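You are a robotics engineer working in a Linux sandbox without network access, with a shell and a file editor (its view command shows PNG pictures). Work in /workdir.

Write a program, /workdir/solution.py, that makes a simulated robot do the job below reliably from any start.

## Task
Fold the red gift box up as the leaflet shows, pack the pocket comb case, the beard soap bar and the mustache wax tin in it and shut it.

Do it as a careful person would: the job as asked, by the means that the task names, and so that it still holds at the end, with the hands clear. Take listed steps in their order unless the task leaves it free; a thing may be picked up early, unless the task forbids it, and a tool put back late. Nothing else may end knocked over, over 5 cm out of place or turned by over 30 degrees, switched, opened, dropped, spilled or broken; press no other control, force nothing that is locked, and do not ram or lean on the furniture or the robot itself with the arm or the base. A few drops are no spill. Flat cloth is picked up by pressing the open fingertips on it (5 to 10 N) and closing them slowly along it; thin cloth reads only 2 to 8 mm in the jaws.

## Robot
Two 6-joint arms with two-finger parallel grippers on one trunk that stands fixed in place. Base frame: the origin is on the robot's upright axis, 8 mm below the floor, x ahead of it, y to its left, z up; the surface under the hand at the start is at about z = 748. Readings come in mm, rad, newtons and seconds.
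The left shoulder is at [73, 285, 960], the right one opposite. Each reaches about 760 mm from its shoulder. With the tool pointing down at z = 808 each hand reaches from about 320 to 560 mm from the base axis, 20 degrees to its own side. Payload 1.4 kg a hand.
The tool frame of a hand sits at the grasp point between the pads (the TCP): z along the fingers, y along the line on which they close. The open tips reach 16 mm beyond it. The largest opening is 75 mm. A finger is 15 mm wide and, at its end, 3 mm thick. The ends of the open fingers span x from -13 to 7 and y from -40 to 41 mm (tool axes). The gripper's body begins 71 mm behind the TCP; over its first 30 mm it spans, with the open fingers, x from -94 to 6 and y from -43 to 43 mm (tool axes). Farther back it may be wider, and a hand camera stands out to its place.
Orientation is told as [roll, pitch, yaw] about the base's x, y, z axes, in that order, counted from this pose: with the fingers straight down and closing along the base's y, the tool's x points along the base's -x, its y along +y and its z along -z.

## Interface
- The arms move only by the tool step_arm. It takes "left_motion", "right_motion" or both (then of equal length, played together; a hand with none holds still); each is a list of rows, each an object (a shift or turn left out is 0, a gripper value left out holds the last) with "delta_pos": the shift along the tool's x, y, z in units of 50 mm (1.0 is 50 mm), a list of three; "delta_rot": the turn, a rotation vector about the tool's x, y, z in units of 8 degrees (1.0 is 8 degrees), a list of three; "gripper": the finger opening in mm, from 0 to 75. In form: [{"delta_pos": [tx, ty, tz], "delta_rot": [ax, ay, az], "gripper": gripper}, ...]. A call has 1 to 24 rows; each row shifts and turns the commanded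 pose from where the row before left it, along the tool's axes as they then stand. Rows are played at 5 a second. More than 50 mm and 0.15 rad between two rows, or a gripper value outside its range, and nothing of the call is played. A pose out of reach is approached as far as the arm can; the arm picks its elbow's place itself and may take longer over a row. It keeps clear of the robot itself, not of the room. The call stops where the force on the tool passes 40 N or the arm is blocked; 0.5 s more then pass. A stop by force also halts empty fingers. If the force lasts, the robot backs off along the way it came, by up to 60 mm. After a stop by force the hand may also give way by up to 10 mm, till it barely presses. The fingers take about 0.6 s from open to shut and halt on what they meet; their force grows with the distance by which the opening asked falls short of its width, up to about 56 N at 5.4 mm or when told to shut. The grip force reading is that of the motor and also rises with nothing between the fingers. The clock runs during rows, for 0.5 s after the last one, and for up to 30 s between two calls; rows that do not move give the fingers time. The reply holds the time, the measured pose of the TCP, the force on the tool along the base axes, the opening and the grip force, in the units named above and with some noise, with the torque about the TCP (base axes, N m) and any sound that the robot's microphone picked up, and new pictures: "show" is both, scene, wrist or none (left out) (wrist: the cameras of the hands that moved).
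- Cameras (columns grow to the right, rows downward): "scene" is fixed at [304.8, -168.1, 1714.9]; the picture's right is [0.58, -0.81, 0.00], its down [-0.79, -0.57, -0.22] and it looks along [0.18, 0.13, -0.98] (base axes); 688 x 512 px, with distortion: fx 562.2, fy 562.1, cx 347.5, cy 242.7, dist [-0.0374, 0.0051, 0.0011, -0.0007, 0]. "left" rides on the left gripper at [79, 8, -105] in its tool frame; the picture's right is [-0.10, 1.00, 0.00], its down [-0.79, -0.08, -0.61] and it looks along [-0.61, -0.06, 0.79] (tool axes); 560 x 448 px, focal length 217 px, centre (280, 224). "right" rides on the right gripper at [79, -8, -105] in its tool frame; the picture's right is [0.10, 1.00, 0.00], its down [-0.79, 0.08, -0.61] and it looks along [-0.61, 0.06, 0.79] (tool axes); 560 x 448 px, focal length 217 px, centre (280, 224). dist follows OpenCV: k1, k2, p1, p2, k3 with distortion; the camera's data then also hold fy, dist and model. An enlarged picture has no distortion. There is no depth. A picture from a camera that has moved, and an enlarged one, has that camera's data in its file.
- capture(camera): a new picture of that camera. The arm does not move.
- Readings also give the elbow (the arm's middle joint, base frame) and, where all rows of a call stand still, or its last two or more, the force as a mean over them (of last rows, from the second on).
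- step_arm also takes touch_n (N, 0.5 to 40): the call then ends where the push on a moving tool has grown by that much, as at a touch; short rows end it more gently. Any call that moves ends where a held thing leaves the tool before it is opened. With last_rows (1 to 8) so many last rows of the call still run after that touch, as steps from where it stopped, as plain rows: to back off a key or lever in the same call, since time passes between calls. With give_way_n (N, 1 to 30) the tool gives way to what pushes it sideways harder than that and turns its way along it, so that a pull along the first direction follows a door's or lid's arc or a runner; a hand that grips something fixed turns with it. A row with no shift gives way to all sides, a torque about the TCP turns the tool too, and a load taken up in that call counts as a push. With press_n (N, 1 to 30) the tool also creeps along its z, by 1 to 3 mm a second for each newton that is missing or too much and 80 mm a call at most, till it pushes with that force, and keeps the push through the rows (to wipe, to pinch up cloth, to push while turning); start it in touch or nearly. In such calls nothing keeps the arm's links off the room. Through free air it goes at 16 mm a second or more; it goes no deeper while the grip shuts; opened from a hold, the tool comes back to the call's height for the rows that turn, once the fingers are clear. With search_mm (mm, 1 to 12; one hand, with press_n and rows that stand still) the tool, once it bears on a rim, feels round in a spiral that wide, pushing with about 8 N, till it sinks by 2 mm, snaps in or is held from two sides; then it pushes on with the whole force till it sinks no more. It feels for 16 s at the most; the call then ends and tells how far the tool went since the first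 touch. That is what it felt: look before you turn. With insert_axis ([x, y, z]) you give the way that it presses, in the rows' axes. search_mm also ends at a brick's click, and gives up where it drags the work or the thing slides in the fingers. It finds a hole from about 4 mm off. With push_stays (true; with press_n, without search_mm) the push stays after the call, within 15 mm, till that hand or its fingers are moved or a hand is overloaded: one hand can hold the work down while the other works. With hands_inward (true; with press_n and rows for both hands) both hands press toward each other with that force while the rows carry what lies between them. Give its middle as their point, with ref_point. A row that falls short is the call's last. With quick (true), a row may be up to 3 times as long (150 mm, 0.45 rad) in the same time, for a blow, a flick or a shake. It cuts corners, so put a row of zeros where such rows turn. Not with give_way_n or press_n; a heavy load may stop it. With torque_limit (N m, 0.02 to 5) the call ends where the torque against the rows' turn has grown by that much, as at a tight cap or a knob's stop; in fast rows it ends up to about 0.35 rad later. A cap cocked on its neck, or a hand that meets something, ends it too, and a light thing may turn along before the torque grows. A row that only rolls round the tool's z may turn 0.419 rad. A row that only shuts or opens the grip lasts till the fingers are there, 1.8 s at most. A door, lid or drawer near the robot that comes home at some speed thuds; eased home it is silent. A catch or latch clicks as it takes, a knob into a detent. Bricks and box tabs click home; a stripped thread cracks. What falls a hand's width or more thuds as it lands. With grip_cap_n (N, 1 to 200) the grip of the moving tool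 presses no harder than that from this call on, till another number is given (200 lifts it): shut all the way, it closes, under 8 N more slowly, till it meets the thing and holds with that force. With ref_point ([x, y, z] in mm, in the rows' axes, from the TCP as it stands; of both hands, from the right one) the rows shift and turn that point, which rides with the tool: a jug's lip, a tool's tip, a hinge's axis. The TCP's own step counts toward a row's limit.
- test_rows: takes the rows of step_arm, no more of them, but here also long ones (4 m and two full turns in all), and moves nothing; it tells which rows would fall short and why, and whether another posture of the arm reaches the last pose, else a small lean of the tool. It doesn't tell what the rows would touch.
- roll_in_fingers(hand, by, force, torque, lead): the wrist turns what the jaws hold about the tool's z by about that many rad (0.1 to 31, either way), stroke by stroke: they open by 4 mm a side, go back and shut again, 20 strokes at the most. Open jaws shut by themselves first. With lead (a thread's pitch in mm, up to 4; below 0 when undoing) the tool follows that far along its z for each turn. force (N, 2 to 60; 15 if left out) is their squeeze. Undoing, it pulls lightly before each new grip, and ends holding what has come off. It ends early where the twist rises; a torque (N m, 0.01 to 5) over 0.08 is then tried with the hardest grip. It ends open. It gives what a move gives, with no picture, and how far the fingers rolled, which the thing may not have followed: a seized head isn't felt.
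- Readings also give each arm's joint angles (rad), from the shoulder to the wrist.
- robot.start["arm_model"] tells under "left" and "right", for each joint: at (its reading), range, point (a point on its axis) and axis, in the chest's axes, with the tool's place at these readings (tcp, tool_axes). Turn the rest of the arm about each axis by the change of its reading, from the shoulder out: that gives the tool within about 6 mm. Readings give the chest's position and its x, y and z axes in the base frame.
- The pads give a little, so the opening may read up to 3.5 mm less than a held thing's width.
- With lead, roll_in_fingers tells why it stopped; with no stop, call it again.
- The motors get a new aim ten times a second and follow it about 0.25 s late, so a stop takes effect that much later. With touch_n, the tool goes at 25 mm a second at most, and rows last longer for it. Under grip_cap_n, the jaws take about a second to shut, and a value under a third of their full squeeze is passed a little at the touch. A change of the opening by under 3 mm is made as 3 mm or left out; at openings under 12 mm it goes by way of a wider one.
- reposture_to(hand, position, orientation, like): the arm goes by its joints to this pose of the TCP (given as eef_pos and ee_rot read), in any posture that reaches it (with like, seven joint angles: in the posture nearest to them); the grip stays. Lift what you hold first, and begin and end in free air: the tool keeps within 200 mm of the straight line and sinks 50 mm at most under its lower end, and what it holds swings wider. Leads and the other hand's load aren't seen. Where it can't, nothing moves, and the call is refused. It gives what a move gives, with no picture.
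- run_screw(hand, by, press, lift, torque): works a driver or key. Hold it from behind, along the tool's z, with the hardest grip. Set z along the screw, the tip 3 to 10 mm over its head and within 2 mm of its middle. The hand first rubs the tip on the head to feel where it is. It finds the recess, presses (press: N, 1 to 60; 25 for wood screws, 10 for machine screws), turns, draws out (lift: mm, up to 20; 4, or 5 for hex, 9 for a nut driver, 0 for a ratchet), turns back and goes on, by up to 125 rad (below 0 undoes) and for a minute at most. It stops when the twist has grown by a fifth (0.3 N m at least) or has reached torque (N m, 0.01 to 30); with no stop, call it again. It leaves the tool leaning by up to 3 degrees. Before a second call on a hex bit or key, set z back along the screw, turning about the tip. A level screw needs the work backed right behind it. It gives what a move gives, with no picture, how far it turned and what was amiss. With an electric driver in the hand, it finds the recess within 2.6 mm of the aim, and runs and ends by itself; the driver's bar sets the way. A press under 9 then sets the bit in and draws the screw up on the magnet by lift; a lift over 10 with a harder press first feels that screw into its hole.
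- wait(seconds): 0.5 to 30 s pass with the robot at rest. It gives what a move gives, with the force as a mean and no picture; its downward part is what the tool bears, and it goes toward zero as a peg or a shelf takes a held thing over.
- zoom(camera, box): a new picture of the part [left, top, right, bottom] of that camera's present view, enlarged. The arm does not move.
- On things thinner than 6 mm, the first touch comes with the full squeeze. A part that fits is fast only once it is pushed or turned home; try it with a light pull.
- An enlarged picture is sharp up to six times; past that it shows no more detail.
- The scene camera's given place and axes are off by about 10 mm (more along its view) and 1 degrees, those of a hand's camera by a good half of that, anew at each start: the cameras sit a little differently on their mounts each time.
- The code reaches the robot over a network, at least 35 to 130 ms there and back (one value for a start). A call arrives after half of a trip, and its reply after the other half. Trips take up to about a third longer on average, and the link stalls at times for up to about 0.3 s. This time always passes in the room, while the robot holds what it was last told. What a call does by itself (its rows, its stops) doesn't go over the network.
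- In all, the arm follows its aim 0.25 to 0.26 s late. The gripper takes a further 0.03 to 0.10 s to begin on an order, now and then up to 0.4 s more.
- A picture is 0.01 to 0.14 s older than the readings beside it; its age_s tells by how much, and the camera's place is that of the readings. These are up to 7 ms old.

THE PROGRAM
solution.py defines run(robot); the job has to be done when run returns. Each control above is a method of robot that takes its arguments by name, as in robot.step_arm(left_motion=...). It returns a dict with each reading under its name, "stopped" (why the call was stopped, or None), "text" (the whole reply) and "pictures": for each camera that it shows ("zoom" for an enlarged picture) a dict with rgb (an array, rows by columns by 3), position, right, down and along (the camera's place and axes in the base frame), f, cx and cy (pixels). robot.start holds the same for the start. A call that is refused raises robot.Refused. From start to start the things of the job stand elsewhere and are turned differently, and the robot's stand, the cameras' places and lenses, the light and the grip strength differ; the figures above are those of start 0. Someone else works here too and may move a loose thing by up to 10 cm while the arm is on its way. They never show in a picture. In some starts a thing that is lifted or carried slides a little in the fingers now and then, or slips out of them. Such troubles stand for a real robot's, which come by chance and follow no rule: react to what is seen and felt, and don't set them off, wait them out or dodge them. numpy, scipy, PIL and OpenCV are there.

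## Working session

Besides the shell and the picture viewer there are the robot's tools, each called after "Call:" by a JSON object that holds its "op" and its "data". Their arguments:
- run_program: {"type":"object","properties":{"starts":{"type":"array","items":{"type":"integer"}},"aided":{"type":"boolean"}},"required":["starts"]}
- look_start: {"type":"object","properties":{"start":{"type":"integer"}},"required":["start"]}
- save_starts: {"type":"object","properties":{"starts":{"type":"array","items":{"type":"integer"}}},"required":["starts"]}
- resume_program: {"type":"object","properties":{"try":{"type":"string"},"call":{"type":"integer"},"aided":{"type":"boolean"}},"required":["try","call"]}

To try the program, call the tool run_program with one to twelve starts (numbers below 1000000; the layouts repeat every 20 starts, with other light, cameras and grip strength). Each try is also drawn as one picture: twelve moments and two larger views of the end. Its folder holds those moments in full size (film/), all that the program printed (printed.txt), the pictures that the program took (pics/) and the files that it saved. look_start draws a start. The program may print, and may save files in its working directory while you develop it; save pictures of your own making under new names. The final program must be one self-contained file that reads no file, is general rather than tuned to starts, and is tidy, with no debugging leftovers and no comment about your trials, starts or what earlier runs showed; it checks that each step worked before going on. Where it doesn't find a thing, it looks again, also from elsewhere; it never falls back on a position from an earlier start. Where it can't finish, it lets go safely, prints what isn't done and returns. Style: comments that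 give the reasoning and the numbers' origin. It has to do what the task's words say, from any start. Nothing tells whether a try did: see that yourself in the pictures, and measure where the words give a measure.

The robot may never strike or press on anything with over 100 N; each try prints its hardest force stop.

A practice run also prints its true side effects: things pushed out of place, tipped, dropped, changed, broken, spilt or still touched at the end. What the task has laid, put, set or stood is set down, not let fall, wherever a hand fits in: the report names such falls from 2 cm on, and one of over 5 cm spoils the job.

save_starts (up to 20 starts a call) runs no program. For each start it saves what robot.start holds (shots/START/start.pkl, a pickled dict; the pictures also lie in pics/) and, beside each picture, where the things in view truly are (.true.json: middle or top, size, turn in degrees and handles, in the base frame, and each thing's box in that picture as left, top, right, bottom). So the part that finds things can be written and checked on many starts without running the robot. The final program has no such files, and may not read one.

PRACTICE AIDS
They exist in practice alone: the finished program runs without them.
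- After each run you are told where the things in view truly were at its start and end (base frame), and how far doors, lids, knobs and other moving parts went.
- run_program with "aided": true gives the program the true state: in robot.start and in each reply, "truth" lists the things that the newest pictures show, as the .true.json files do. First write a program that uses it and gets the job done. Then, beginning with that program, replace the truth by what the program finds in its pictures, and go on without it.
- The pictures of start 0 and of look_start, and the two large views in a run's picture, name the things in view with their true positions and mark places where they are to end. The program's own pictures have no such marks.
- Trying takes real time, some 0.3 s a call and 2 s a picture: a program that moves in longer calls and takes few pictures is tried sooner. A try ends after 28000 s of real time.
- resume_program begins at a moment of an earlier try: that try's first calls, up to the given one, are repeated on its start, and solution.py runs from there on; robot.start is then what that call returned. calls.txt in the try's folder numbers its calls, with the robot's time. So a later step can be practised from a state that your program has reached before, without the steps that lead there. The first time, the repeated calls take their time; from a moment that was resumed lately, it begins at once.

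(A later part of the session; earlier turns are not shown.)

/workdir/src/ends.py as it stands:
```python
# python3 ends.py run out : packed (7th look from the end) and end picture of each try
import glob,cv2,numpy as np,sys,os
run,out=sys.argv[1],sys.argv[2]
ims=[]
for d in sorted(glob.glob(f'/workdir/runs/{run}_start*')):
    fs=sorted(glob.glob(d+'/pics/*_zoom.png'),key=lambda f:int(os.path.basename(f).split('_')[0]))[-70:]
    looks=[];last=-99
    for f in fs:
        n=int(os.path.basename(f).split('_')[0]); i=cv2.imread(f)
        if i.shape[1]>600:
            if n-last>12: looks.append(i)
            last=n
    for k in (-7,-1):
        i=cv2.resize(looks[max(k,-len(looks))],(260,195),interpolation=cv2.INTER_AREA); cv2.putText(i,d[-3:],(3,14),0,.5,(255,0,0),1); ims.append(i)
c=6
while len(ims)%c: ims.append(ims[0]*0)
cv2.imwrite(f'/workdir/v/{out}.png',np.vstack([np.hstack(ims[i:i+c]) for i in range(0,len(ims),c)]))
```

View /workdir/v/ends165.png

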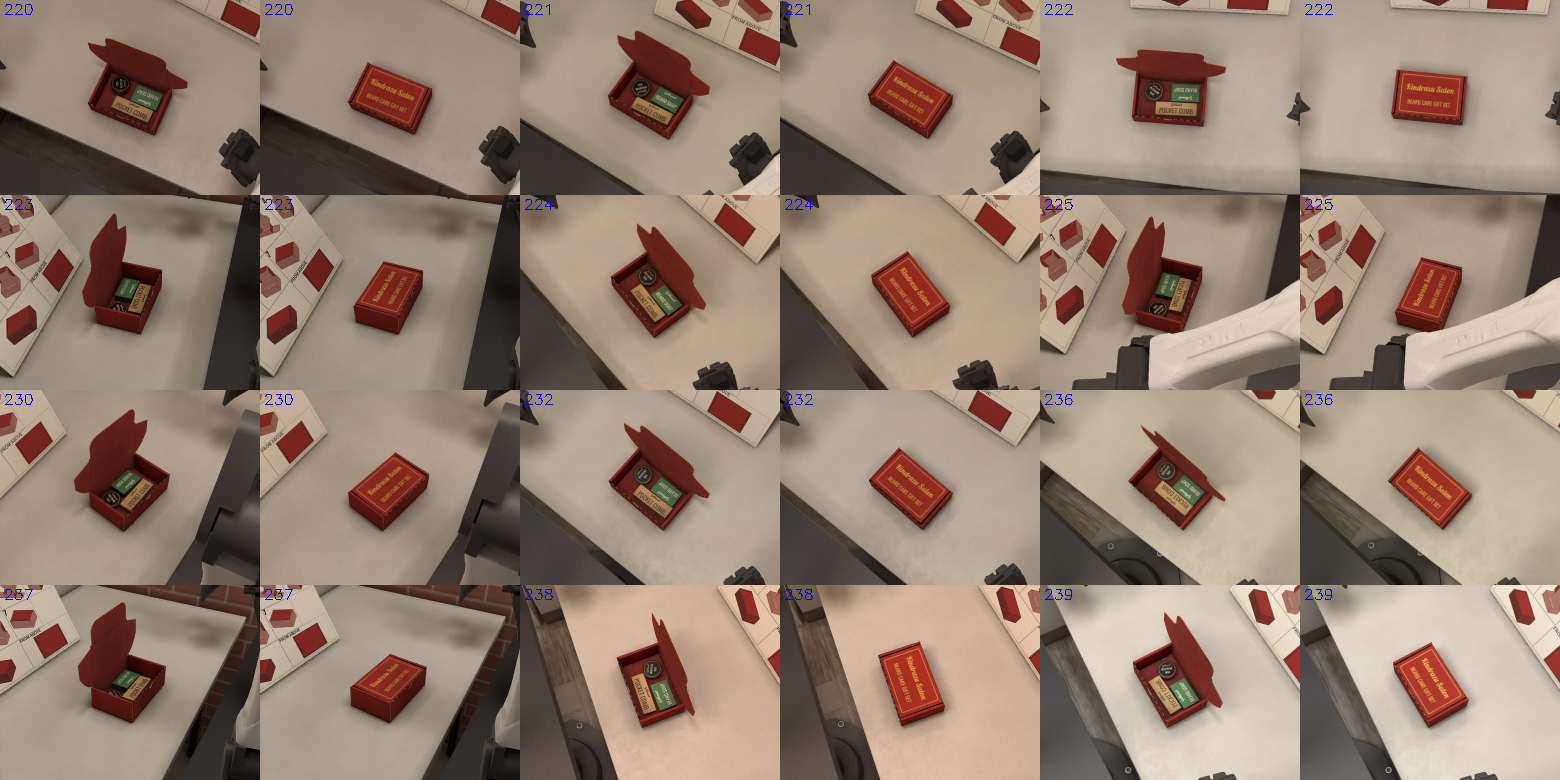

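Call:
{"op": "run_program", "data": {"starts": [226,227,228,229,231,233,254,255]}}

```text
start 226: the program ran to its end; ended at 1988 s after 1149 calls; force stops 0; side effects: none; picture: runs/166_start226/film.png
truly, at the start (base frame, mm): red gift box middle [292.0, -52.0, 745.0], turned -46.0 degrees; pocket comb case middle [551.0, -173.0, 752.0], turned 141.0 degrees; red gift box inside top [295.0, -49.0, 746.0], turned -46.0 degrees; beard soap bar middle [529.0, -365.0, 754.0], turned -5.0 degrees; mustache wax tin middle [248.0, 356.0, 753.0], turned -156.0 degrees; red gift box right front ear middle [309.0, -190.0, 745.0], turned to -0.0 degrees (shut 90.0, open 0.0); red gift box right inner wall middle [417.0, -182.0, 745.0], turned to 0.0 degrees (shut 90.0, open 0.0); red gift box right wall top middle [396.0, -159.0, 745.0], turned to 0.0 degrees (shut 90.0, open 0.0); red gift box right outer wall middle [374.0, -137.0, 745.0], turned to -0.0 degrees (shut 90.0, open 0.0); red gift box left back ear middle [276.0, 85.0, 745.0], turned to 0.0 degrees (shut 90.0, open 0.0); red gift box right back ear middle [429.0, -74.0, 745.0], turned to 0.0 degrees (shut 90.0, open 0.0); red gift box front wall middle [231.0, -111.0, 745.0], turned to 0.0 degrees (shut 90.0, open 0.0); red gift box left outer wall middle [211.0, 33.0, 745.0], turned to -0.0 degrees (shut 90.0, open 0.0); red gift box left wall top middle [189.0, 55.0, 745.0], turned to 0.0 degrees (shut 90.0, open 0.0); red gift box left inner wall middle [168.0, 77.0, 745.0], turned to 0.0 degrees (shut 90.0, open 0.0); red gift box left lid wing middle [345.0, 139.0, 745.0], turned to 0.0 degrees (shut 90.0, open 0.0)
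truly, at the end (base frame, mm): red gift box middle [395.0, 6.0, 745.0], turned -92.0 degrees; pocket comb case middle [379.0, -10.0, 754.0], turned -89.0 degrees; red gift box inside top [399.0, 5.0, 746.0], turned -92.0 degrees; beard soap bar middle [420.0, -25.0, 756.0], turned 89.0 degrees; red gift box left wall top middle [399.0, 92.0, 803.0], turned to 95.8 degrees (shut 90.0, open 0.0); red gift box right wall top middle [392.0, -81.0, 803.0], turned to 95.8 degrees (shut 90.0, open 0.0); red gift box left outer wall middle [399.0, 94.0, 775.0], turned to 89.6 degrees (shut 90.0, open 0.0); red gift box left lid wing middle [398.0, 86.0, 780.0], turned to 88.9 degrees (shut 90.0, open 0.0); red gift box left inner wall middle [398.0, 89.0, 775.0], turned to 83.8 degrees (shut 90.0, open 0.0); red gift box right outer wall middle [392.0, -83.0, 775.0], turned to 89.6 degrees (shut 90.0, open 0.0); red gift box right inner wall middle [392.0, -78.0, 775.0], turned to 84.1 degrees (shut 90.0, open 0.0); red gift box right lid wing middle [392.0, -73.0, 780.0], turned to 93.4 degrees (shut 90.0, open 0.0); red gift box left back ear middle [429.0, 91.0, 772.0], turned to 89.5 degrees (shut 90.0, open 0.0); red gift box right back ear middle [423.0, -82.0, 772.0], turned to 89.5 degrees (shut 90.0, open 0.0); red gift box lid middle [395.0, 6.0, 801.0], turned to 91.1 degrees (shut 90.0, open 0.0); red gift box front wall middle [339.0, 8.0, 774.0], turned to 89.4 degrees (shut 90.0, open 0.0)
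truly, parts that move: red gift box right front ear turns from 90 (shut) to 0 (open) degrees: -0 at the start, -40.1 to 155.7 on the way, 89.5 at the end; red gift box right inner wall turns from 90 (shut) to 0 (open) degrees: 0 at the start, 0 to 109 on the way, 84.1 at the end; red gift box right wall top turns from 90 (shut) to 0 (open) degrees: 0 at the start, -0.2 to 103.5 on the way, 95.8 at the end; red gift box right outer wall turns from 90 (shut) to 0 (open) degrees: -0 at the start, -0.4 to 90.5 on the way, 89.6 at the end; red gift box left back ear turns from 90 (shut) to 0 (open) degrees: 0 at the start, -26.7 to 157 on the way, 89.5 at the end; red gift box right back ear turns from 90 (shut) to 0 (open) degrees: 0 at the start, -27.6 to 158.4 on the way, 89.5 at the end; red gift box front wall turns from 90 (shut) to 0 (open) degrees: 0 at the start, 0 to 155.5 on the way, 89.4 at the end; red gift box left outer wall turns from 90 (shut) to 0 (open) degrees: -0 at the start, -0 to 90.5 on the way, 89.6 at the end
pack the wax tin: the wax tin had to be drawn within reach
The box is folded, packed and shut.

start 227: the program ran to its end; ended at 1999 s after 1200 calls; force stops 0; side effects: none; picture: runs/166_start227/film.png
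truly, at the start (base frame, mm): red gift box middle [339.0, 69.0, 750.0], turned -112.0 degrees; pocket comb case middle [513.0, -251.0, 757.0], turned -8.0 degrees; red gift box inside top [342.0, 67.0, 751.0], turned -112.0 degrees; beard soap bar middle [342.0, -277.0, 758.0], turned -62.0 degrees; mustache wax tin middle [469.0, 218.0, 759.0], turned -138.0 degrees; red gift box front wall middle [260.0, 101.0, 750.0], turned to -0.0 degrees (shut 90.0, open 0.0); red gift box left outer wall middle [383.0, 177.0, 750.0], turned to -0.0 degrees (shut 90.0, open 0.0); red gift box back wall middle [417.0, 36.0, 750.0], turned to 0.0 degrees (shut 90.0, open 0.0); red gift box left front ear middle [304.0, 203.0, 750.0], turned to -0.0 degrees (shut 90.0, open 0.0); red gift box left wall top middle [395.0, 206.0, 750.0], turned to 0.0 degrees (shut 90.0, open 0.0); red gift box right outer wall middle [294.0, -40.0, 750.0], turned to -0.0 degrees (shut 90.0, open 0.0); red gift box left back ear middle [458.0, 139.0, 750.0], turned to 0.0 degrees (shut 90.0, open 0.0); red gift box right front ear middle [219.0, -2.0, 750.0], turned to -0.0 degrees (shut 90.0, open 0.0); red gift box left inner wall middle [407.0, 235.0, 750.0], turned to 0.0 degrees (shut 90.0, open 0.0); red gift box right inner wall middle [270.0, -98.0, 750.0], turned to -0.0 degrees (shut 90.0, open 0.0); red gift box right back ear middle [374.0, -65.0, 750.0], turned to 0.0 degrees (shut 90.0, open 0.0)
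truly, at the end (base frame, mm): red gift box middle [393.0, -5.0, 750.0], turned -91.0 degrees; pocket comb case middle [375.0, -23.0, 759.0], turned 92.0 degrees; red gift box inside top [397.0, -5.0, 751.0], turned -91.0 degrees; mustache wax tin middle [423.0, 39.0, 760.0], turned -45.0 degrees; red gift box left wall top middle [394.0, 81.0, 808.0], turned to 96.2 degrees (shut 90.0, open 0.0); red gift box right wall top middle [391.0, -91.0, 808.0], turned to 94.8 degrees (shut 90.0, open 0.0); red gift box left front ear middle [362.0, 81.0, 777.0], turned to 89.5 degrees (shut 90.0, open 0.0); red gift box left outer wall middle [394.0, 83.0, 779.0], turned to 89.6 degrees (shut 90.0, open 0.0); red gift box right outer wall middle [391.0, -94.0, 779.0], turned to 89.6 degrees (shut 90.0, open 0.0); red gift box left inner wall middle [394.0, 79.0, 779.0], turned to 83.8 degrees (shut 90.0, open 0.0); red gift box left lid wing middle [393.0, 73.0, 784.0], turned to 94.4 degrees (shut 90.0, open 0.0); red gift box right lid wing middle [391.0, -83.0, 784.0], turned to 95.9 degrees (shut 90.0, open 0.0); red gift box left back ear middle [425.0, 80.0, 777.0], turned to 89.5 degrees (shut 90.0, open 0.0); red gift box right back ear middle [422.0, -92.0, 777.0], turned to 89.5 degrees (shut 90.0, open 0.0); red gift box lid middle [393.0, -5.0, 806.0], turned to 91.2 degrees (shut 90.0, open 0.0); red gift box front wall middle [336.0, -4.0, 778.0], turned to 89.4 degrees (shut 90.0, open 0.0)
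truly, parts that move: red gift box front wall turns from 90 (shut) to 0 (open) degrees: -0 at the start, -0 to 153.5 on the way, 89.4 at the end; red gift box left outer wall turns from 90 (shut) to 0 (open) degrees: -0 at the start, -0 to 90.5 on the way, 89.6 at the end; red gift box back wall turns from 90 (shut) to 0 (open) degrees: 0 at the start, 0 to 152.5 on the way, 90.9 at the end; red gift box left front ear turns from 90 (shut) to 0 (open) degrees: -0 at the start, -29.6 to 156.8 on the way, 89.5 at the end; red gift box left wall top turns from 90 (shut) to 0 (open) degrees: 0 at the start, -0.6 to 103.6 on the way, 96.2 at the end; red gift box right outer wall turns from 90 (shut) to 0 (open) degrees: -0 at the start, -0.7 to 90.5 on the way, 89.6 at the end; red gift box left back ear turns from 90 (shut) to 0 (open) degrees: 0 at the start, -27.6 to 157.9 on the way, 89.5 at the end; red gift box right front ear turns from 90 (shut) to 0 (open) degrees: -0 at the start, -31.8 to 157.3 on the way, 89.5 at the end
The box is folded, packed and shut.

start 228: the program ran to its end; ended at 1936 s after 1158 calls; force stops 0; side effects: none; picture: runs/166_start228/film.png
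truly, at the start (base frame, mm): red gift box middle [429.0, -61.0, 731.0], turned -110.0 degrees; pocket comb case middle [557.0, -470.0, 738.0], turned -111.0 degrees; red gift box inside top [433.0, -62.0, 732.0], turned -110.0 degrees; beard soap bar middle [263.0, -482.0, 739.0], turned 108.0 degrees; mustache wax tin middle [470.0, 219.0, 739.0], turned 149.0 degrees; red gift box right inner wall middle [369.0, -230.0, 731.0], turned to 0.0 degrees (shut 90.0, open 0.0); red gift box right wall top middle [379.0, -201.0, 731.0], turned to 0.0 degrees (shut 90.0, open 0.0); red gift box front wall middle [349.0, -33.0, 731.0], turned to 0.0 degrees (shut 90.0, open 0.0); red gift box right outer wall middle [390.0, -172.0, 731.0], turned to -0.0 degrees (shut 90.0, open 0.0); red gift box left front ear middle [387.0, 71.0, 731.0], turned to -0.0 degrees (shut 90.0, open 0.0); red gift box right back ear middle [470.0, -193.0, 731.0], turned to 0.0 degrees (shut 90.0, open 0.0); red gift box right front ear middle [313.0, -137.0, 731.0], turned to -0.0 degrees (shut 90.0, open 0.0); red gift box left outer wall middle [468.0, 50.0, 731.0], turned to -0.0 degrees (shut 90.0, open 0.0); red gift box right lid wing middle [555.0, -214.0, 731.0], turned to 0.0 degrees (shut 90.0, open 0.0); red gift box left wall top middle [479.0, 79.0, 731.0], turned to 0.0 degrees (shut 90.0, open 0.0); red gift box left inner wall middle [489.0, 108.0, 731.0], turned to 0.0 degrees (shut 90.0, open 0.0)
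truly, at the end (base frame, mm): red gift box middle [397.0, 4.0, 731.0], turned -92.0 degrees; red gift box inside top [401.0, 4.0, 732.0], turned -92.0 degrees; mustache wax tin middle [419.0, 48.0, 741.0], turned -123.0 degrees; red gift box left wall top middle [399.0, 91.0, 789.0], turned to 96.1 degrees (shut 90.0, open 0.0); red gift box right wall top middle [395.0, -82.0, 789.0], turned to 95.4 degrees (shut 90.0, open 0.0); red gift box left front ear middle [368.0, 91.0, 759.0], turned to 89.5 degrees (shut 90.0, open 0.0); red gift box left outer wall middle [399.0, 93.0, 760.0], turned to 89.6 degrees (shut 90.0, open 0.0); red gift box right outer wall middle [395.0, -84.0, 760.0], turned to 89.6 degrees (shut 90.0, open 0.0); red gift box left inner wall middle [399.0, 88.0, 760.0], turned to 84.0 degrees (shut 90.0, open 0.0); red gift box right lid wing middle [394.0, -74.0, 765.0], turned to 94.5 degrees (shut 90.0, open 0.0); red gift box right back ear middle [425.0, -82.0, 758.0], turned to 89.5 degrees (shut 90.0, open 0.0); red gift box lid middle [397.0, 4.0, 787.0], turned to 91.0 degrees (shut 90.0, open 0.0); red gift box front wall middle [341.0, 6.0, 760.0], turned to 89.3 degrees (shut 90.0, open 0.0); red gift box tuck flap middle [343.0, 6.0, 759.0], turned to 88.5 degrees (shut 90.0, open 0.0); red gift box back wall middle [452.0, 3.0, 760.0], turned to 91.1 degrees (shut 90.0, open 0.0)
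truly, parts that move: red gift box right inner wall turns from 90 (shut) to 0 (open) degrees: 0 at the start, 0 to 109 on the way, 84.3 at the end; red gift box right wall top turns from 90 (shut) to 0 (open) degrees: 0 at the start, -0.8 to 101.2 on the way, 95.4 at the end; red gift box front wall turns from 90 (shut) to 0 (open) degrees: 0 at the start, 0 to 152.9 on the way, 89.3 at the end; red gift box right outer wall turns from 90 (shut) to 0 (open) degrees: -0 at the start, -0.3 to 90.5 on the way, 89.6 at the end; red gift box left front ear turns from 90 (shut) to 0 (open) degrees: -0 at the start, -27.5 to 156.4 on the way, 89.5 at the end; red gift box right back ear turns from 90 (shut) to 0 (open) degrees: 0 at the start, -27.6 to 159.9 on the way, 89.5 at the end; red gift box right front ear turns from 90 (shut) to 0 (open) degrees: -0 at the start, -29.6 to 156.3 on the way, 89.5 at the end; red gift box left outer wall turns from 90 (shut) to 0 (open) degrees: -0 at the start, -0 to 90.5 on the way, 89.6 at the end
pack the comb case: the comb case had to be drawn within reach
The box is folded, packed and shut.

start 229: the program ran to its end; ended at 2124 s after 1246 calls; force stops 0; side effects: none; picture: runs/166_start229/film.png
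truly, at the start (base frame, mm): red gift box middle [417.0, 44.0, 737.0], turned -138.0 degrees; pocket comb case middle [534.0, -263.0, 744.0], turned 2.0 degrees; red gift box inside top [420.0, 41.0, 738.0], turned -138.0 degrees; beard soap bar middle [413.0, -228.0, 745.0], turned 131.0 degrees; mustache wax tin middle [418.0, 331.0, 745.0], turned 18.0 degrees; red gift box front wall middle [361.0, 107.0, 737.0], turned to 0.0 degrees (shut 90.0, open 0.0); red gift box left front ear middle [444.0, 180.0, 737.0], turned to -0.0 degrees (shut 90.0, open 0.0); red gift box left outer wall middle [505.0, 122.0, 737.0], turned to -0.0 degrees (shut 90.0, open 0.0); red gift box right front ear middle [279.0, 33.0, 737.0], turned to -0.0 degrees (shut 90.0, open 0.0); red gift box left wall top middle [528.0, 143.0, 737.0], turned to 0.0 degrees (shut 90.0, open 0.0); red gift box left inner wall middle [551.0, 164.0, 737.0], turned to 0.0 degrees (shut 90.0, open 0.0); red gift box right outer wall middle [330.0, -34.0, 737.0], turned to -0.0 degrees (shut 90.0, open 0.0); red gift box back wall middle [474.0, -20.0, 737.0], turned to -0.0 degrees (shut 90.0, open 0.0); red gift box right wall top middle [306.0, -55.0, 737.0], turned to 0.0 degrees (shut 90.0, open 0.0); red gift box left back ear middle [555.0, 55.0, 737.0], turned to 0.0 degrees (shut 90.0, open 0.0); red gift box right inner wall middle [283.0, -76.0, 737.0], turned to 0.0 degrees (shut 90.0, open 0.0)
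truly, at the end (base frame, mm): red gift box middle [388.0, 3.0, 737.0], turned -90.0 degrees; pocket comb case middle [374.0, -9.0, 746.0], turned 95.0 degrees; red gift box inside top [392.0, 3.0, 738.0], turned -90.0 degrees; mustache wax tin middle [412.0, 50.0, 747.0], turned -99.0 degrees; red gift box left wall top middle [388.0, 90.0, 794.0], turned to 95.9 degrees (shut 90.0, open 0.0); red gift box right wall top middle [389.0, -83.0, 794.0], turned to 96.0 degrees (shut 90.0, open 0.0); red gift box left front ear middle [356.0, 89.0, 764.0], turned to 89.5 degrees (shut 90.0, open 0.0); red gift box right front ear middle [357.0, -83.0, 764.0], turned to 89.5 degrees (shut 90.0, open 0.0); red gift box left outer wall middle [388.0, 92.0, 766.0], turned to 89.6 degrees (shut 90.0, open 0.0); red gift box right outer wall middle [389.0, -85.0, 766.0], turned to 89.6 degrees (shut 90.0, open 0.0); red gift box left inner wall middle [388.0, 87.0, 766.0], turned to 83.8 degrees (shut 90.0, open 0.0); red gift box right lid wing middle [388.0, -75.0, 771.0], turned to 93.3 degrees (shut 90.0, open 0.0); red gift box right back ear middle [419.0, -83.0, 764.0], turned to 89.5 degrees (shut 90.0, open 0.0); red gift box lid middle [388.0, 3.0, 793.0], turned to 91.0 degrees (shut 90.0, open 0.0); red gift box front wall middle [332.0, 3.0, 765.0], turned to 89.3 degrees (shut 90.0, open 0.0); red gift box tuck flap middle [334.0, 3.0, 764.0], turned to 88.6 degrees (shut 90.0, open 0.0)
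truly, parts that move: red gift box front wall turns from 90 (shut) to 0 (open) degrees: 0 at the start, 0 to 155.6 on the way, 89.3 at the end; red gift box left front ear turns from 90 (shut) to 0 (open) degrees: -0 at the start, -38.9 to 157.3 on the way, 89.5 at the end; red gift box left outer wall turns from 90 (shut) to 0 (open) degrees: -0 at the start, -0 to 90.5 on the way, 89.6 at the end; red gift box right front ear turns from 90 (shut) to 0 (open) degrees: -0 at the start, -40.3 to 157.2 on the way, 89.5 at the end; red gift box left wall top turns from 90 (shut) to 0 (open) degrees: 0 at the start, -0.6 to 100.8 on the way, 95.9 at the end; red gift box left inner wall turns from 90 (shut) to 0 (open) degrees: 0 at the start, -0.5 to 106.4 on the way, 83.8 at the end; red gift box right outer wall turns from 90 (shut) to 0 (open) degrees: -0 at the start, -0.4 to 90.5 on the way, 89.6 at the end; red gift box back wall turns from 90 (shut) to 0 (open) degrees: -0 at the start, -0 to 152.7 on the way, 91.2 at the end
pack the wax tin: stopped in row 7 (left hand): the held thing left the tool; the commanded pose is now the measured one
pack the wax tin: stopped in row 19 (left hand): the held thing left the tool; the commanded pose is now the measured one
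The box is folded, packed and shut.

start 231: the program ran to its end; ended at 2008 s after 1169 calls; force stops 0; side effects: none; picture: runs/166_start231/film.png
truly, at the start (base frame, mm): red gift box middle [309.0, -145.0, 735.0], turned -131.0 degrees; pocket comb case middle [465.0, -308.0, 744.0], turned -64.0 degrees; red gift box inside top [312.0, -147.0, 736.0], turned -131.0 degrees; beard soap bar middle [317.0, -315.0, 746.0], turned 86.0 degrees; mustache wax tin middle [392.0, 194.0, 743.0], turned 111.0 degrees; red gift box left front ear middle [319.0, -6.0, 735.0], turned to -0.0 degrees (shut 90.0, open 0.0); red gift box front wall middle [245.0, -89.0, 735.0], turned to 0.0 degrees (shut 90.0, open 0.0); red gift box left outer wall middle [386.0, -56.0, 735.0], turned to -0.0 degrees (shut 90.0, open 0.0); red gift box right back ear middle [299.0, -283.0, 735.0], turned to -0.0 degrees (shut 90.0, open 0.0); red gift box left wall top middle [407.0, -32.0, 735.0], turned to -0.0 degrees (shut 90.0, open 0.0); red gift box right outer wall middle [232.0, -233.0, 735.0], turned to 0.0 degrees (shut 90.0, open 0.0); red gift box right wall top middle [211.0, -257.0, 735.0], turned to 0.0 degrees (shut 90.0, open 0.0); red gift box right inner wall middle [191.0, -280.0, 735.0], turned to 0.0 degrees (shut 90.0, open 0.0); red gift box left inner wall middle [427.0, -9.0, 735.0], turned to -0.0 degrees (shut 90.0, open 0.0); red gift box right lid wing middle [371.0, -333.0, 735.0], turned to -0.0 degrees (shut 90.0, open 0.0); red gift box back wall middle [373.0, -200.0, 735.0], turned to -0.0 degrees (shut 90.0, open 0.0)
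truly, at the end (base frame, mm): red gift box middle [397.0, 3.0, 735.0], turned -88.0 degrees; pocket comb case middle [382.0, -15.0, 744.0], turned 93.0 degrees; red gift box inside top [401.0, 3.0, 736.0], turned -88.0 degrees; mustache wax tin middle [420.0, 48.0, 745.0], turned -154.0 degrees; red gift box left wall top middle [394.0, 89.0, 793.0], turned to 96.2 degrees (shut 90.0, open 0.0); red gift box left front ear middle [362.0, 88.0, 763.0], turned to 89.5 degrees (shut 90.0, open 0.0); red gift box right wall top middle [400.0, -83.0, 793.0], turned to 96.4 degrees (shut 90.0, open 0.0); red gift box left outer wall middle [394.0, 91.0, 764.0], turned to 89.6 degrees (shut 90.0, open 0.0); red gift box left lid wing middle [394.0, 82.0, 769.0], turned to 91.1 degrees (shut 90.0, open 0.0); red gift box left inner wall middle [394.0, 87.0, 764.0], turned to 84.0 degrees (shut 90.0, open 0.0); red gift box right outer wall middle [400.0, -85.0, 764.0], turned to 89.6 degrees (shut 90.0, open 0.0); red gift box left back ear middle [425.0, 90.0, 762.0], turned to 89.5 degrees (shut 90.0, open 0.0); red gift box right lid wing middle [399.0, -77.0, 769.0], turned to 90.2 degrees (shut 90.0, open 0.0); red gift box right inner wall middle [400.0, -81.0, 764.0], turned to 83.4 degrees (shut 90.0, open 0.0); red gift box lid middle [397.0, 3.0, 791.0], turned to 91.0 degrees (shut 90.0, open 0.0); red gift box front wall middle [341.0, 1.0, 764.0], turned to 89.3 degrees (shut 90.0, open 0.0)
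truly, parts that move: red gift box left front ear turns from 90 (shut) to 0 (open) degrees: -0 at the start, -29.5 to 155.8 on the way, 89.5 at the end; red gift box front wall turns from 90 (shut) to 0 (open) degrees: 0 at the start, 0 to 152.9 on the way, 89.3 at the end; red gift box left outer wall turns from 90 (shut) to 0 (open) degrees: -0 at the start, -0.3 to 90.5 on the way, 89.6 at the end; red gift box right back ear turns from 90 (shut) to 0 (open) degrees: -0 at the start, -27.6 to 163.3 on the way, 89.5 at the end; red gift box left wall top turns from 90 (shut) to 0 (open) degrees: -0 at the start, -0.9 to 103.3 on the way, 96.2 at the end; red gift box right outer wall turns from 90 (shut) to 0 (open) degrees: 0 at the start, -1.3 to 90.6 on the way, 89.6 at the end; red gift box right wall top turns from 90 (shut) to 0 (open) degrees: 0 at the start, -0.5 to 103.1 on the way, 96.4 at the end; red gift box right inner wall turns from 90 (shut) to 0 (open) degrees: 0 at the start, -0.5 to 105.5 on the way, 83.4 at the end
The box is folded, packed and shut.

start 233: the program ran to its end; ended at 1912 s after 1121 calls; force stops 0; side effects: none; picture: runs/166_start233/film.png
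truly, at the start (base frame, mm): red gift box middle [328.0, 72.0, 745.0], turned -101.0 degrees; pocket comb case middle [502.0, -202.0, 752.0], turned 141.0 degrees; red gift box inside top [331.0, 71.0, 746.0], turned -101.0 degrees; beard soap bar middle [301.0, -310.0, 754.0], turned 112.0 degrees; mustache wax tin middle [292.0, 377.0, 753.0], turned 29.0 degrees; red gift box left outer wall middle [349.0, 188.0, 745.0], turned to -0.0 degrees (shut 90.0, open 0.0); red gift box left wall top middle [355.0, 218.0, 745.0], turned to 0.0 degrees (shut 90.0, open 0.0); red gift box left inner wall middle [360.0, 249.0, 745.0], turned to 0.0 degrees (shut 90.0, open 0.0); red gift box left front ear middle [266.0, 196.0, 745.0], turned to -0.0 degrees (shut 90.0, open 0.0); red gift box left back ear middle [430.0, 166.0, 745.0], turned to 0.0 degrees (shut 90.0, open 0.0); red gift box front wall middle [244.0, 88.0, 745.0], turned to 0.0 degrees (shut 90.0, open 0.0); red gift box back wall middle [411.0, 57.0, 745.0], turned to -0.0 degrees (shut 90.0, open 0.0); red gift box left lid wing middle [514.0, 141.0, 745.0], turned to 0.0 degrees (shut 90.0, open 0.0); red gift box right inner wall middle [295.0, -104.0, 745.0], turned to 0.0 degrees (shut 90.0, open 0.0); red gift box right wall top middle [300.0, -74.0, 745.0], turned to 0.0 degrees (shut 90.0, open 0.0); red gift box right outer wall middle [306.0, -43.0, 745.0], turned to -0.0 degrees (shut 90.0, open 0.0)
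truly, at the end (base frame, mm): red gift box middle [395.0, 12.0, 745.0], turned -91.0 degrees; pocket comb case middle [374.0, 2.0, 754.0], turned -86.0 degrees; red gift box inside top [399.0, 12.0, 746.0], turned -91.0 degrees; mustache wax tin middle [416.0, 55.0, 755.0], turned -65.0 degrees; red gift box left wall top middle [396.0, 98.0, 803.0], turned to 96.5 degrees (shut 90.0, open 0.0); red gift box left front ear middle [364.0, 98.0, 773.0], turned to 89.5 degrees (shut 90.0, open 0.0); red gift box right wall top middle [394.0, -75.0, 803.0], turned to 95.6 degrees (shut 90.0, open 0.0); red gift box left outer wall middle [396.0, 100.0, 774.0], turned to 89.6 degrees (shut 90.0, open 0.0); red gift box left lid wing middle [395.0, 92.0, 779.0], turned to 87.9 degrees (shut 90.0, open 0.0); red gift box left inner wall middle [396.0, 95.0, 774.0], turned to 83.7 degrees (shut 90.0, open 0.0); red gift box right outer wall middle [394.0, -77.0, 774.0], turned to 89.6 degrees (shut 90.0, open 0.0); red gift box right lid wing middle [393.0, -67.0, 779.0], turned to 93.7 degrees (shut 90.0, open 0.0); red gift box left back ear middle [426.0, 97.0, 772.0], turned to 89.5 degrees (shut 90.0, open 0.0); red gift box right back ear middle [425.0, -75.0, 772.0], turned to 89.5 degrees (shut 90.0, open 0.0); red gift box lid middle [395.0, 12.0, 801.0], turned to 91.2 degrees (shut 90.0, open 0.0); red gift box front wall middle [338.0, 12.0, 774.0], turned to 89.4 degrees (shut 90.0, open 0.0)
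truly, parts that move: red gift box left outer wall turns from 90 (shut) to 0 (open) degrees: -0 at the start, -0.3 to 90.5 on the way, 89.6 at the end; red gift box left wall top turns from 90 (shut) to 0 (open) degrees: 0 at the start, -0.6 to 103.2 on the way, 96.5 at the end; red gift box left inner wall turns from 90 (shut) to 0 (open) degrees: 0 at the start, -0.4 to 97.3 on the way, 83.7 at the end; red gift box left front ear turns from 90 (shut) to 0 (open) degrees: -0 at the start, -33.2 to 155.6 on the way, 89.5 at the end; red gift box left back ear turns from 90 (shut) to 0 (open) degrees: 0 at the start, -28.6 to 157.2 on the way, 89.5 at the end; red gift box front wall turns from 90 (shut) to 0 (open) degrees: 0 at the start, 0 to 153.9 on the way, 89.4 at the end; red gift box back wall turns from 90 (shut) to 0 (open) degrees: -0 at the start, -0 to 152.3 on the way, 90.9 at the end; red gift box left lid wing turns from 90 (shut) to 0 (open) degrees: 0 at the start, 0 to 148 on the way, 87.9 at the end
The box is folded, packed and shut.

start 254: the program ran to its end; ended at 2096 s after 1239 calls; force stops 0; side effects: none; picture: runs/166_start254/film.png
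truly, at the start (base frame, mm): red gift box middle [298.0, -159.0, 740.0], turned -97.0 degrees; pocket comb case middle [478.0, -444.0, 747.0], turned 73.0 degrees; red gift box inside top [302.0, -160.0, 741.0], turned -97.0 degrees; beard soap bar middle [292.0, -422.0, 748.0], turned 68.0 degrees; mustache wax tin middle [326.0, 195.0, 748.0], turned -111.0 degrees; red gift box left wall top middle [315.0, -11.0, 740.0], turned to 0.0 degrees (shut 90.0, open 0.0); red gift box left inner wall middle [318.0, 19.0, 740.0], turned to 0.0 degrees (shut 90.0, open 0.0); red gift box left outer wall middle [311.0, -42.0, 740.0], turned to -0.0 degrees (shut 90.0, open 0.0); red gift box left front ear middle [228.0, -40.0, 740.0], turned to -0.0 degrees (shut 90.0, open 0.0); red gift box left back ear middle [393.0, -59.0, 740.0], turned to 0.0 degrees (shut 90.0, open 0.0); red gift box front wall middle [214.0, -149.0, 740.0], turned to 0.0 degrees (shut 90.0, open 0.0); red gift box right inner wall middle [278.0, -338.0, 740.0], turned to 0.0 degrees (shut 90.0, open 0.0); red gift box right wall top middle [281.0, -307.0, 740.0], turned to 0.0 degrees (shut 90.0, open 0.0); red gift box back wall middle [383.0, -169.0, 740.0], turned to -0.0 degrees (shut 90.0, open 0.0); red gift box right outer wall middle [285.0, -276.0, 740.0], turned to -0.0 degrees (shut 90.0, open 0.0); red gift box left lid wing middle [479.0, -77.0, 740.0], turned to 0.0 degrees (shut 90.0, open 0.0)
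truly, at the end (base frame, mm): red gift box middle [385.0, 2.0, 740.0], turned -90.0 degrees; red gift box inside top [389.0, 1.0, 741.0], turned -90.0 degrees; mustache wax tin middle [406.0, 45.0, 750.0], turned -21.0 degrees; red gift box left wall top middle [386.0, 88.0, 797.0], turned to 96.0 degrees (shut 90.0, open 0.0); red gift box right wall top middle [385.0, -85.0, 797.0], turned to 95.5 degrees (shut 90.0, open 0.0); red gift box left outer wall middle [386.0, 90.0, 769.0], turned to 89.6 degrees (shut 90.0, open 0.0); red gift box right outer wall middle [385.0, -87.0, 769.0], turned to 89.6 degrees (shut 90.0, open 0.0); red gift box left lid wing middle [385.0, 82.0, 774.0], turned to 89.8 degrees (shut 90.0, open 0.0); red gift box left inner wall middle [386.0, 85.0, 769.0], turned to 83.8 degrees (shut 90.0, open 0.0); red gift box right lid wing middle [384.0, -79.0, 774.0], turned to 89.7 degrees (shut 90.0, open 0.0); red gift box left back ear middle [416.0, 87.0, 767.0], turned to 89.5 degrees (shut 90.0, open 0.0); red gift box lid middle [385.0, 2.0, 796.0], turned to 91.0 degrees (shut 90.0, open 0.0); red gift box front wall middle [329.0, 2.0, 768.0], turned to 89.3 degrees (shut 90.0, open 0.0); red gift box tuck flap middle [331.0, 2.0, 768.0], turned to 88.6 degrees (shut 90.0, open 0.0); red gift box back wall middle [440.0, 1.0, 769.0], turned to 91.1 degrees (shut 90.0, open 0.0); gift box leaflet middle [703.0, -69.0, 871.0], turned -100.0 degrees
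truly, parts that move: red gift box left wall top turns from 90 (shut) to 0 (open) degrees: 0 at the start, -1.4 to 102.6 on the way, 96 at the end; red gift box left inner wall turns from 90 (shut) to 0 (open) degrees: 0 at the start, 0 to 104.8 on the way, 83.8 at the end; red gift box left outer wall turns from 90 (shut) to 0 (open) degrees: -0 at the start, -0.3 to 90.5 on the way, 89.6 at the end; red gift box left front ear turns from 90 (shut) to 0 (open) degrees: -0 at the start, -27.8 to 155.7 on the way, 89.5 at the end; red gift box left back ear turns from 90 (shut) to 0 (open) degrees: 0 at the start, -30.2 to 159.3 on the way, 89.5 at the end; red gift box front wall turns from 90 (shut) to 0 (open) degrees: 0 at the start, 0 to 152.5 on the way, 89.3 at the end; red gift box right inner wall turns from 90 (shut) to 0 (open) degrees: 0 at the start, -0.4 to 109 on the way, 84.3 at the end; red gift box right wall top turns from 90 (shut) to 0 (open) degrees: 0 at the start, -0.6 to 103.3 on the way, 95.5 at the end
pack the soap bar: stopped in row 1 (right hand): the held thing left the tool; the commanded pose is now the measured one
The box is folded, packed and shut.

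start 255: the program ran to its end; ended at 2020 s after 1184 calls; force stops 0; side effects: none; picture: runs/166_start255/film.png
truly, at the start (base frame, mm): red gift box middle [421.0, 48.0, 734.0], turned 8.0 degrees; pocket comb case middle [533.0, -148.0, 741.0], turned 154.0 degrees; red gift box inside top [420.0, 52.0, 735.0], turned 8.0 degrees; beard soap bar middle [408.0, -253.0, 743.0], turned -169.0 degrees; mustache wax tin middle [220.0, 203.0, 742.0], turned 91.0 degrees; red gift box back wall middle [409.0, 132.0, 734.0], turned to -0.0 degrees (shut 90.0, open 0.0); red gift box lid middle [397.0, 215.0, 734.0], turned to -0.0 degrees (shut 90.0, open 0.0); red gift box left back ear middle [300.0, 115.0, 734.0], turned to 0.0 degrees (shut 90.0, open 0.0); red gift box left lid wing middle [296.0, 203.0, 734.0], turned to 0.0 degrees (shut 90.0, open 0.0); red gift box left front ear middle [323.0, -50.0, 734.0], turned to -0.0 degrees (shut 90.0, open 0.0); red gift box front wall middle [433.0, -36.0, 734.0], turned to 0.0 degrees (shut 90.0, open 0.0); red gift box left outer wall middle [304.0, 32.0, 734.0], turned to -0.0 degrees (shut 90.0, open 0.0); red gift box tuck flap middle [386.0, 295.0, 734.0], turned to -0.0 degrees (shut 90.0, open 0.0); red gift box right lid wing middle [498.0, 231.0, 734.0], turned to 0.0 degrees (shut 90.0, open 0.0); red gift box left wall top middle [273.0, 27.0, 734.0], turned to 0.0 degrees (shut 90.0, open 0.0); red gift box right back ear middle [519.0, 146.0, 734.0], turned to 0.0 degrees (shut 90.0, open 0.0)
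truly, at the end (base frame, mm): red gift box middle [397.0, -3.0, 734.0], turned -91.0 degrees; pocket comb case middle [382.0, -19.0, 743.0], turned -88.0 degrees; red gift box inside top [401.0, -3.0, 735.0], turned -91.0 degrees; red gift box left wall top middle [399.0, 83.0, 792.0], turned to 96.2 degrees (shut 90.0, open 0.0); red gift box right wall top middle [396.0, -89.0, 792.0], turned to 95.8 degrees (shut 90.0, open 0.0); red gift box left front ear middle [367.0, 84.0, 762.0], turned to 89.6 degrees (shut 90.0, open 0.0); red gift box right front ear middle [364.0, -89.0, 762.0], turned to 89.5 degrees (shut 90.0, open 0.0); red gift box left outer wall middle [399.0, 85.0, 764.0], turned to 89.6 degrees (shut 90.0, open 0.0); red gift box right outer wall middle [396.0, -92.0, 764.0], turned to 89.6 degrees (shut 90.0, open 0.0); red gift box left inner wall middle [399.0, 81.0, 763.0], turned to 84.0 degrees (shut 90.0, open 0.0); red gift box left lid wing middle [398.0, 75.0, 769.0], turned to 93.9 degrees (shut 90.0, open 0.0); red gift box right inner wall middle [396.0, -87.0, 764.0], turned to 84.0 degrees (shut 90.0, open 0.0); red gift box right lid wing middle [395.0, -82.0, 769.0], turned to 92.1 degrees (shut 90.0, open 0.0); red gift box right back ear middle [427.0, -90.0, 761.0], turned to 89.5 degrees (shut 90.0, open 0.0); red gift box left back ear middle [430.0, 82.0, 761.0], turned to 89.9 degrees (shut 90.0, open 0.0); red gift box lid middle [397.0, -3.0, 790.0], turned to 91.1 degrees (shut 90.0, open 0.0)
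truly, parts that move: red gift box back wall turns from 90 (shut) to 0 (open) degrees: -0 at the start, -0 to 152.7 on the way, 91 at the end; red gift box lid turns from 90 (shut) to 0 (open) degrees: -0 at the start, -4.8 to 91.1 on the way, 91.1 at the end; red gift box left back ear turns from 90 (shut) to 0 (open) degrees: 0 at the start, -27.6 to 161.1 on the way, 89.9 at the end; red gift box left lid wing turns from 90 (shut) to 0 (open) degrees: 0 at the start, -0.1 to 158.5 on the way, 93.9 at the end; red gift box left front ear turns from 90 (shut) to 0 (open) degrees: -0 at the start, -31.7 to 156.5 on the way, 89.6 at the end; red gift box front wall turns from 90 (shut) to 0 (open) degrees: 0 at the start, -0.3 to 153.9 on the way, 89.3 at the end; red gift box left outer wall turns from 90 (shut) to 0 (open) degrees: -0 at the start, -0 to 90.5 on the way, 89.6 at the end; red gift box tuck flap turns from 90 (shut) to 0 (open) degrees: -0 at the start, -2 to 131.6 on the way, 88.5 at the end
move the wax tin aside: the wax tin had to be drawn within reach
The box is folded, packed and shut.
```

```bash
cd /workdir; python3 src/ends.py 166 ends166; cmp solution.py runs/166_start255/solution.py && cmp solution.py runs/165_start220/solution.py && echo same; grep -nE 'pickle|open\(|truth|imwrite|np\.save|np\.load|TODO|DEBUG' solution.py; grep -nE '^(import|from) ' solution.py; grep -n 'print(' solution.py; grep -niE '#.*(start [0-9]|trial|earlier run|in runs|tested)' solution.py
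```

```text
same
15:import re
16:from collections import deque, namedtuple
17:from contextlib import suppress
18:from functools import lru_cache
20:import cv2
21:import numpy as np
22:from numpy.linalg import inv, norm
23:from scipy.optimize import least_squares
24:from scipy.spatial import ConvexHull, cKDTree
25:from scipy.spatial.transform import Rotation
2033:            print(f'{what}: {trouble}')
2206:            print(f'Stopped: {reason}.  Not done:', ', '.join(job.STEPS[number:]).replace('_', ' '))
2211:    print('The box is folded, packed and shut.')
```

View /workdir/v/ends166.png

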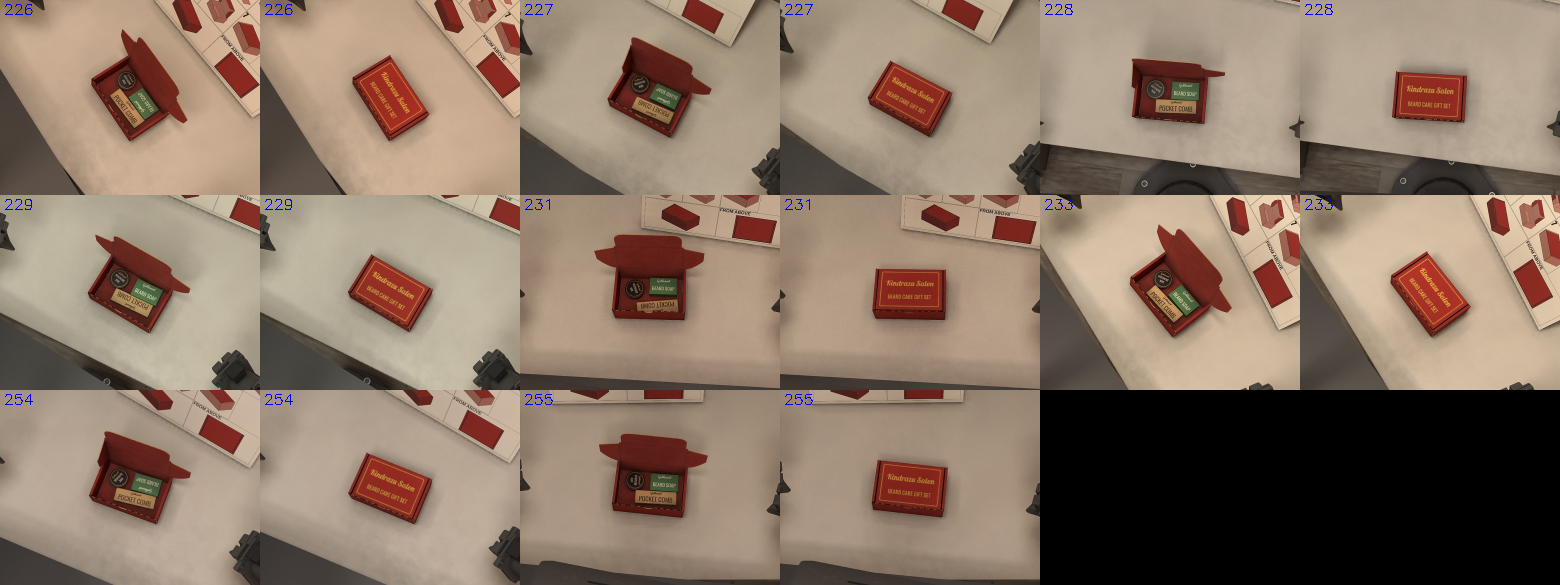

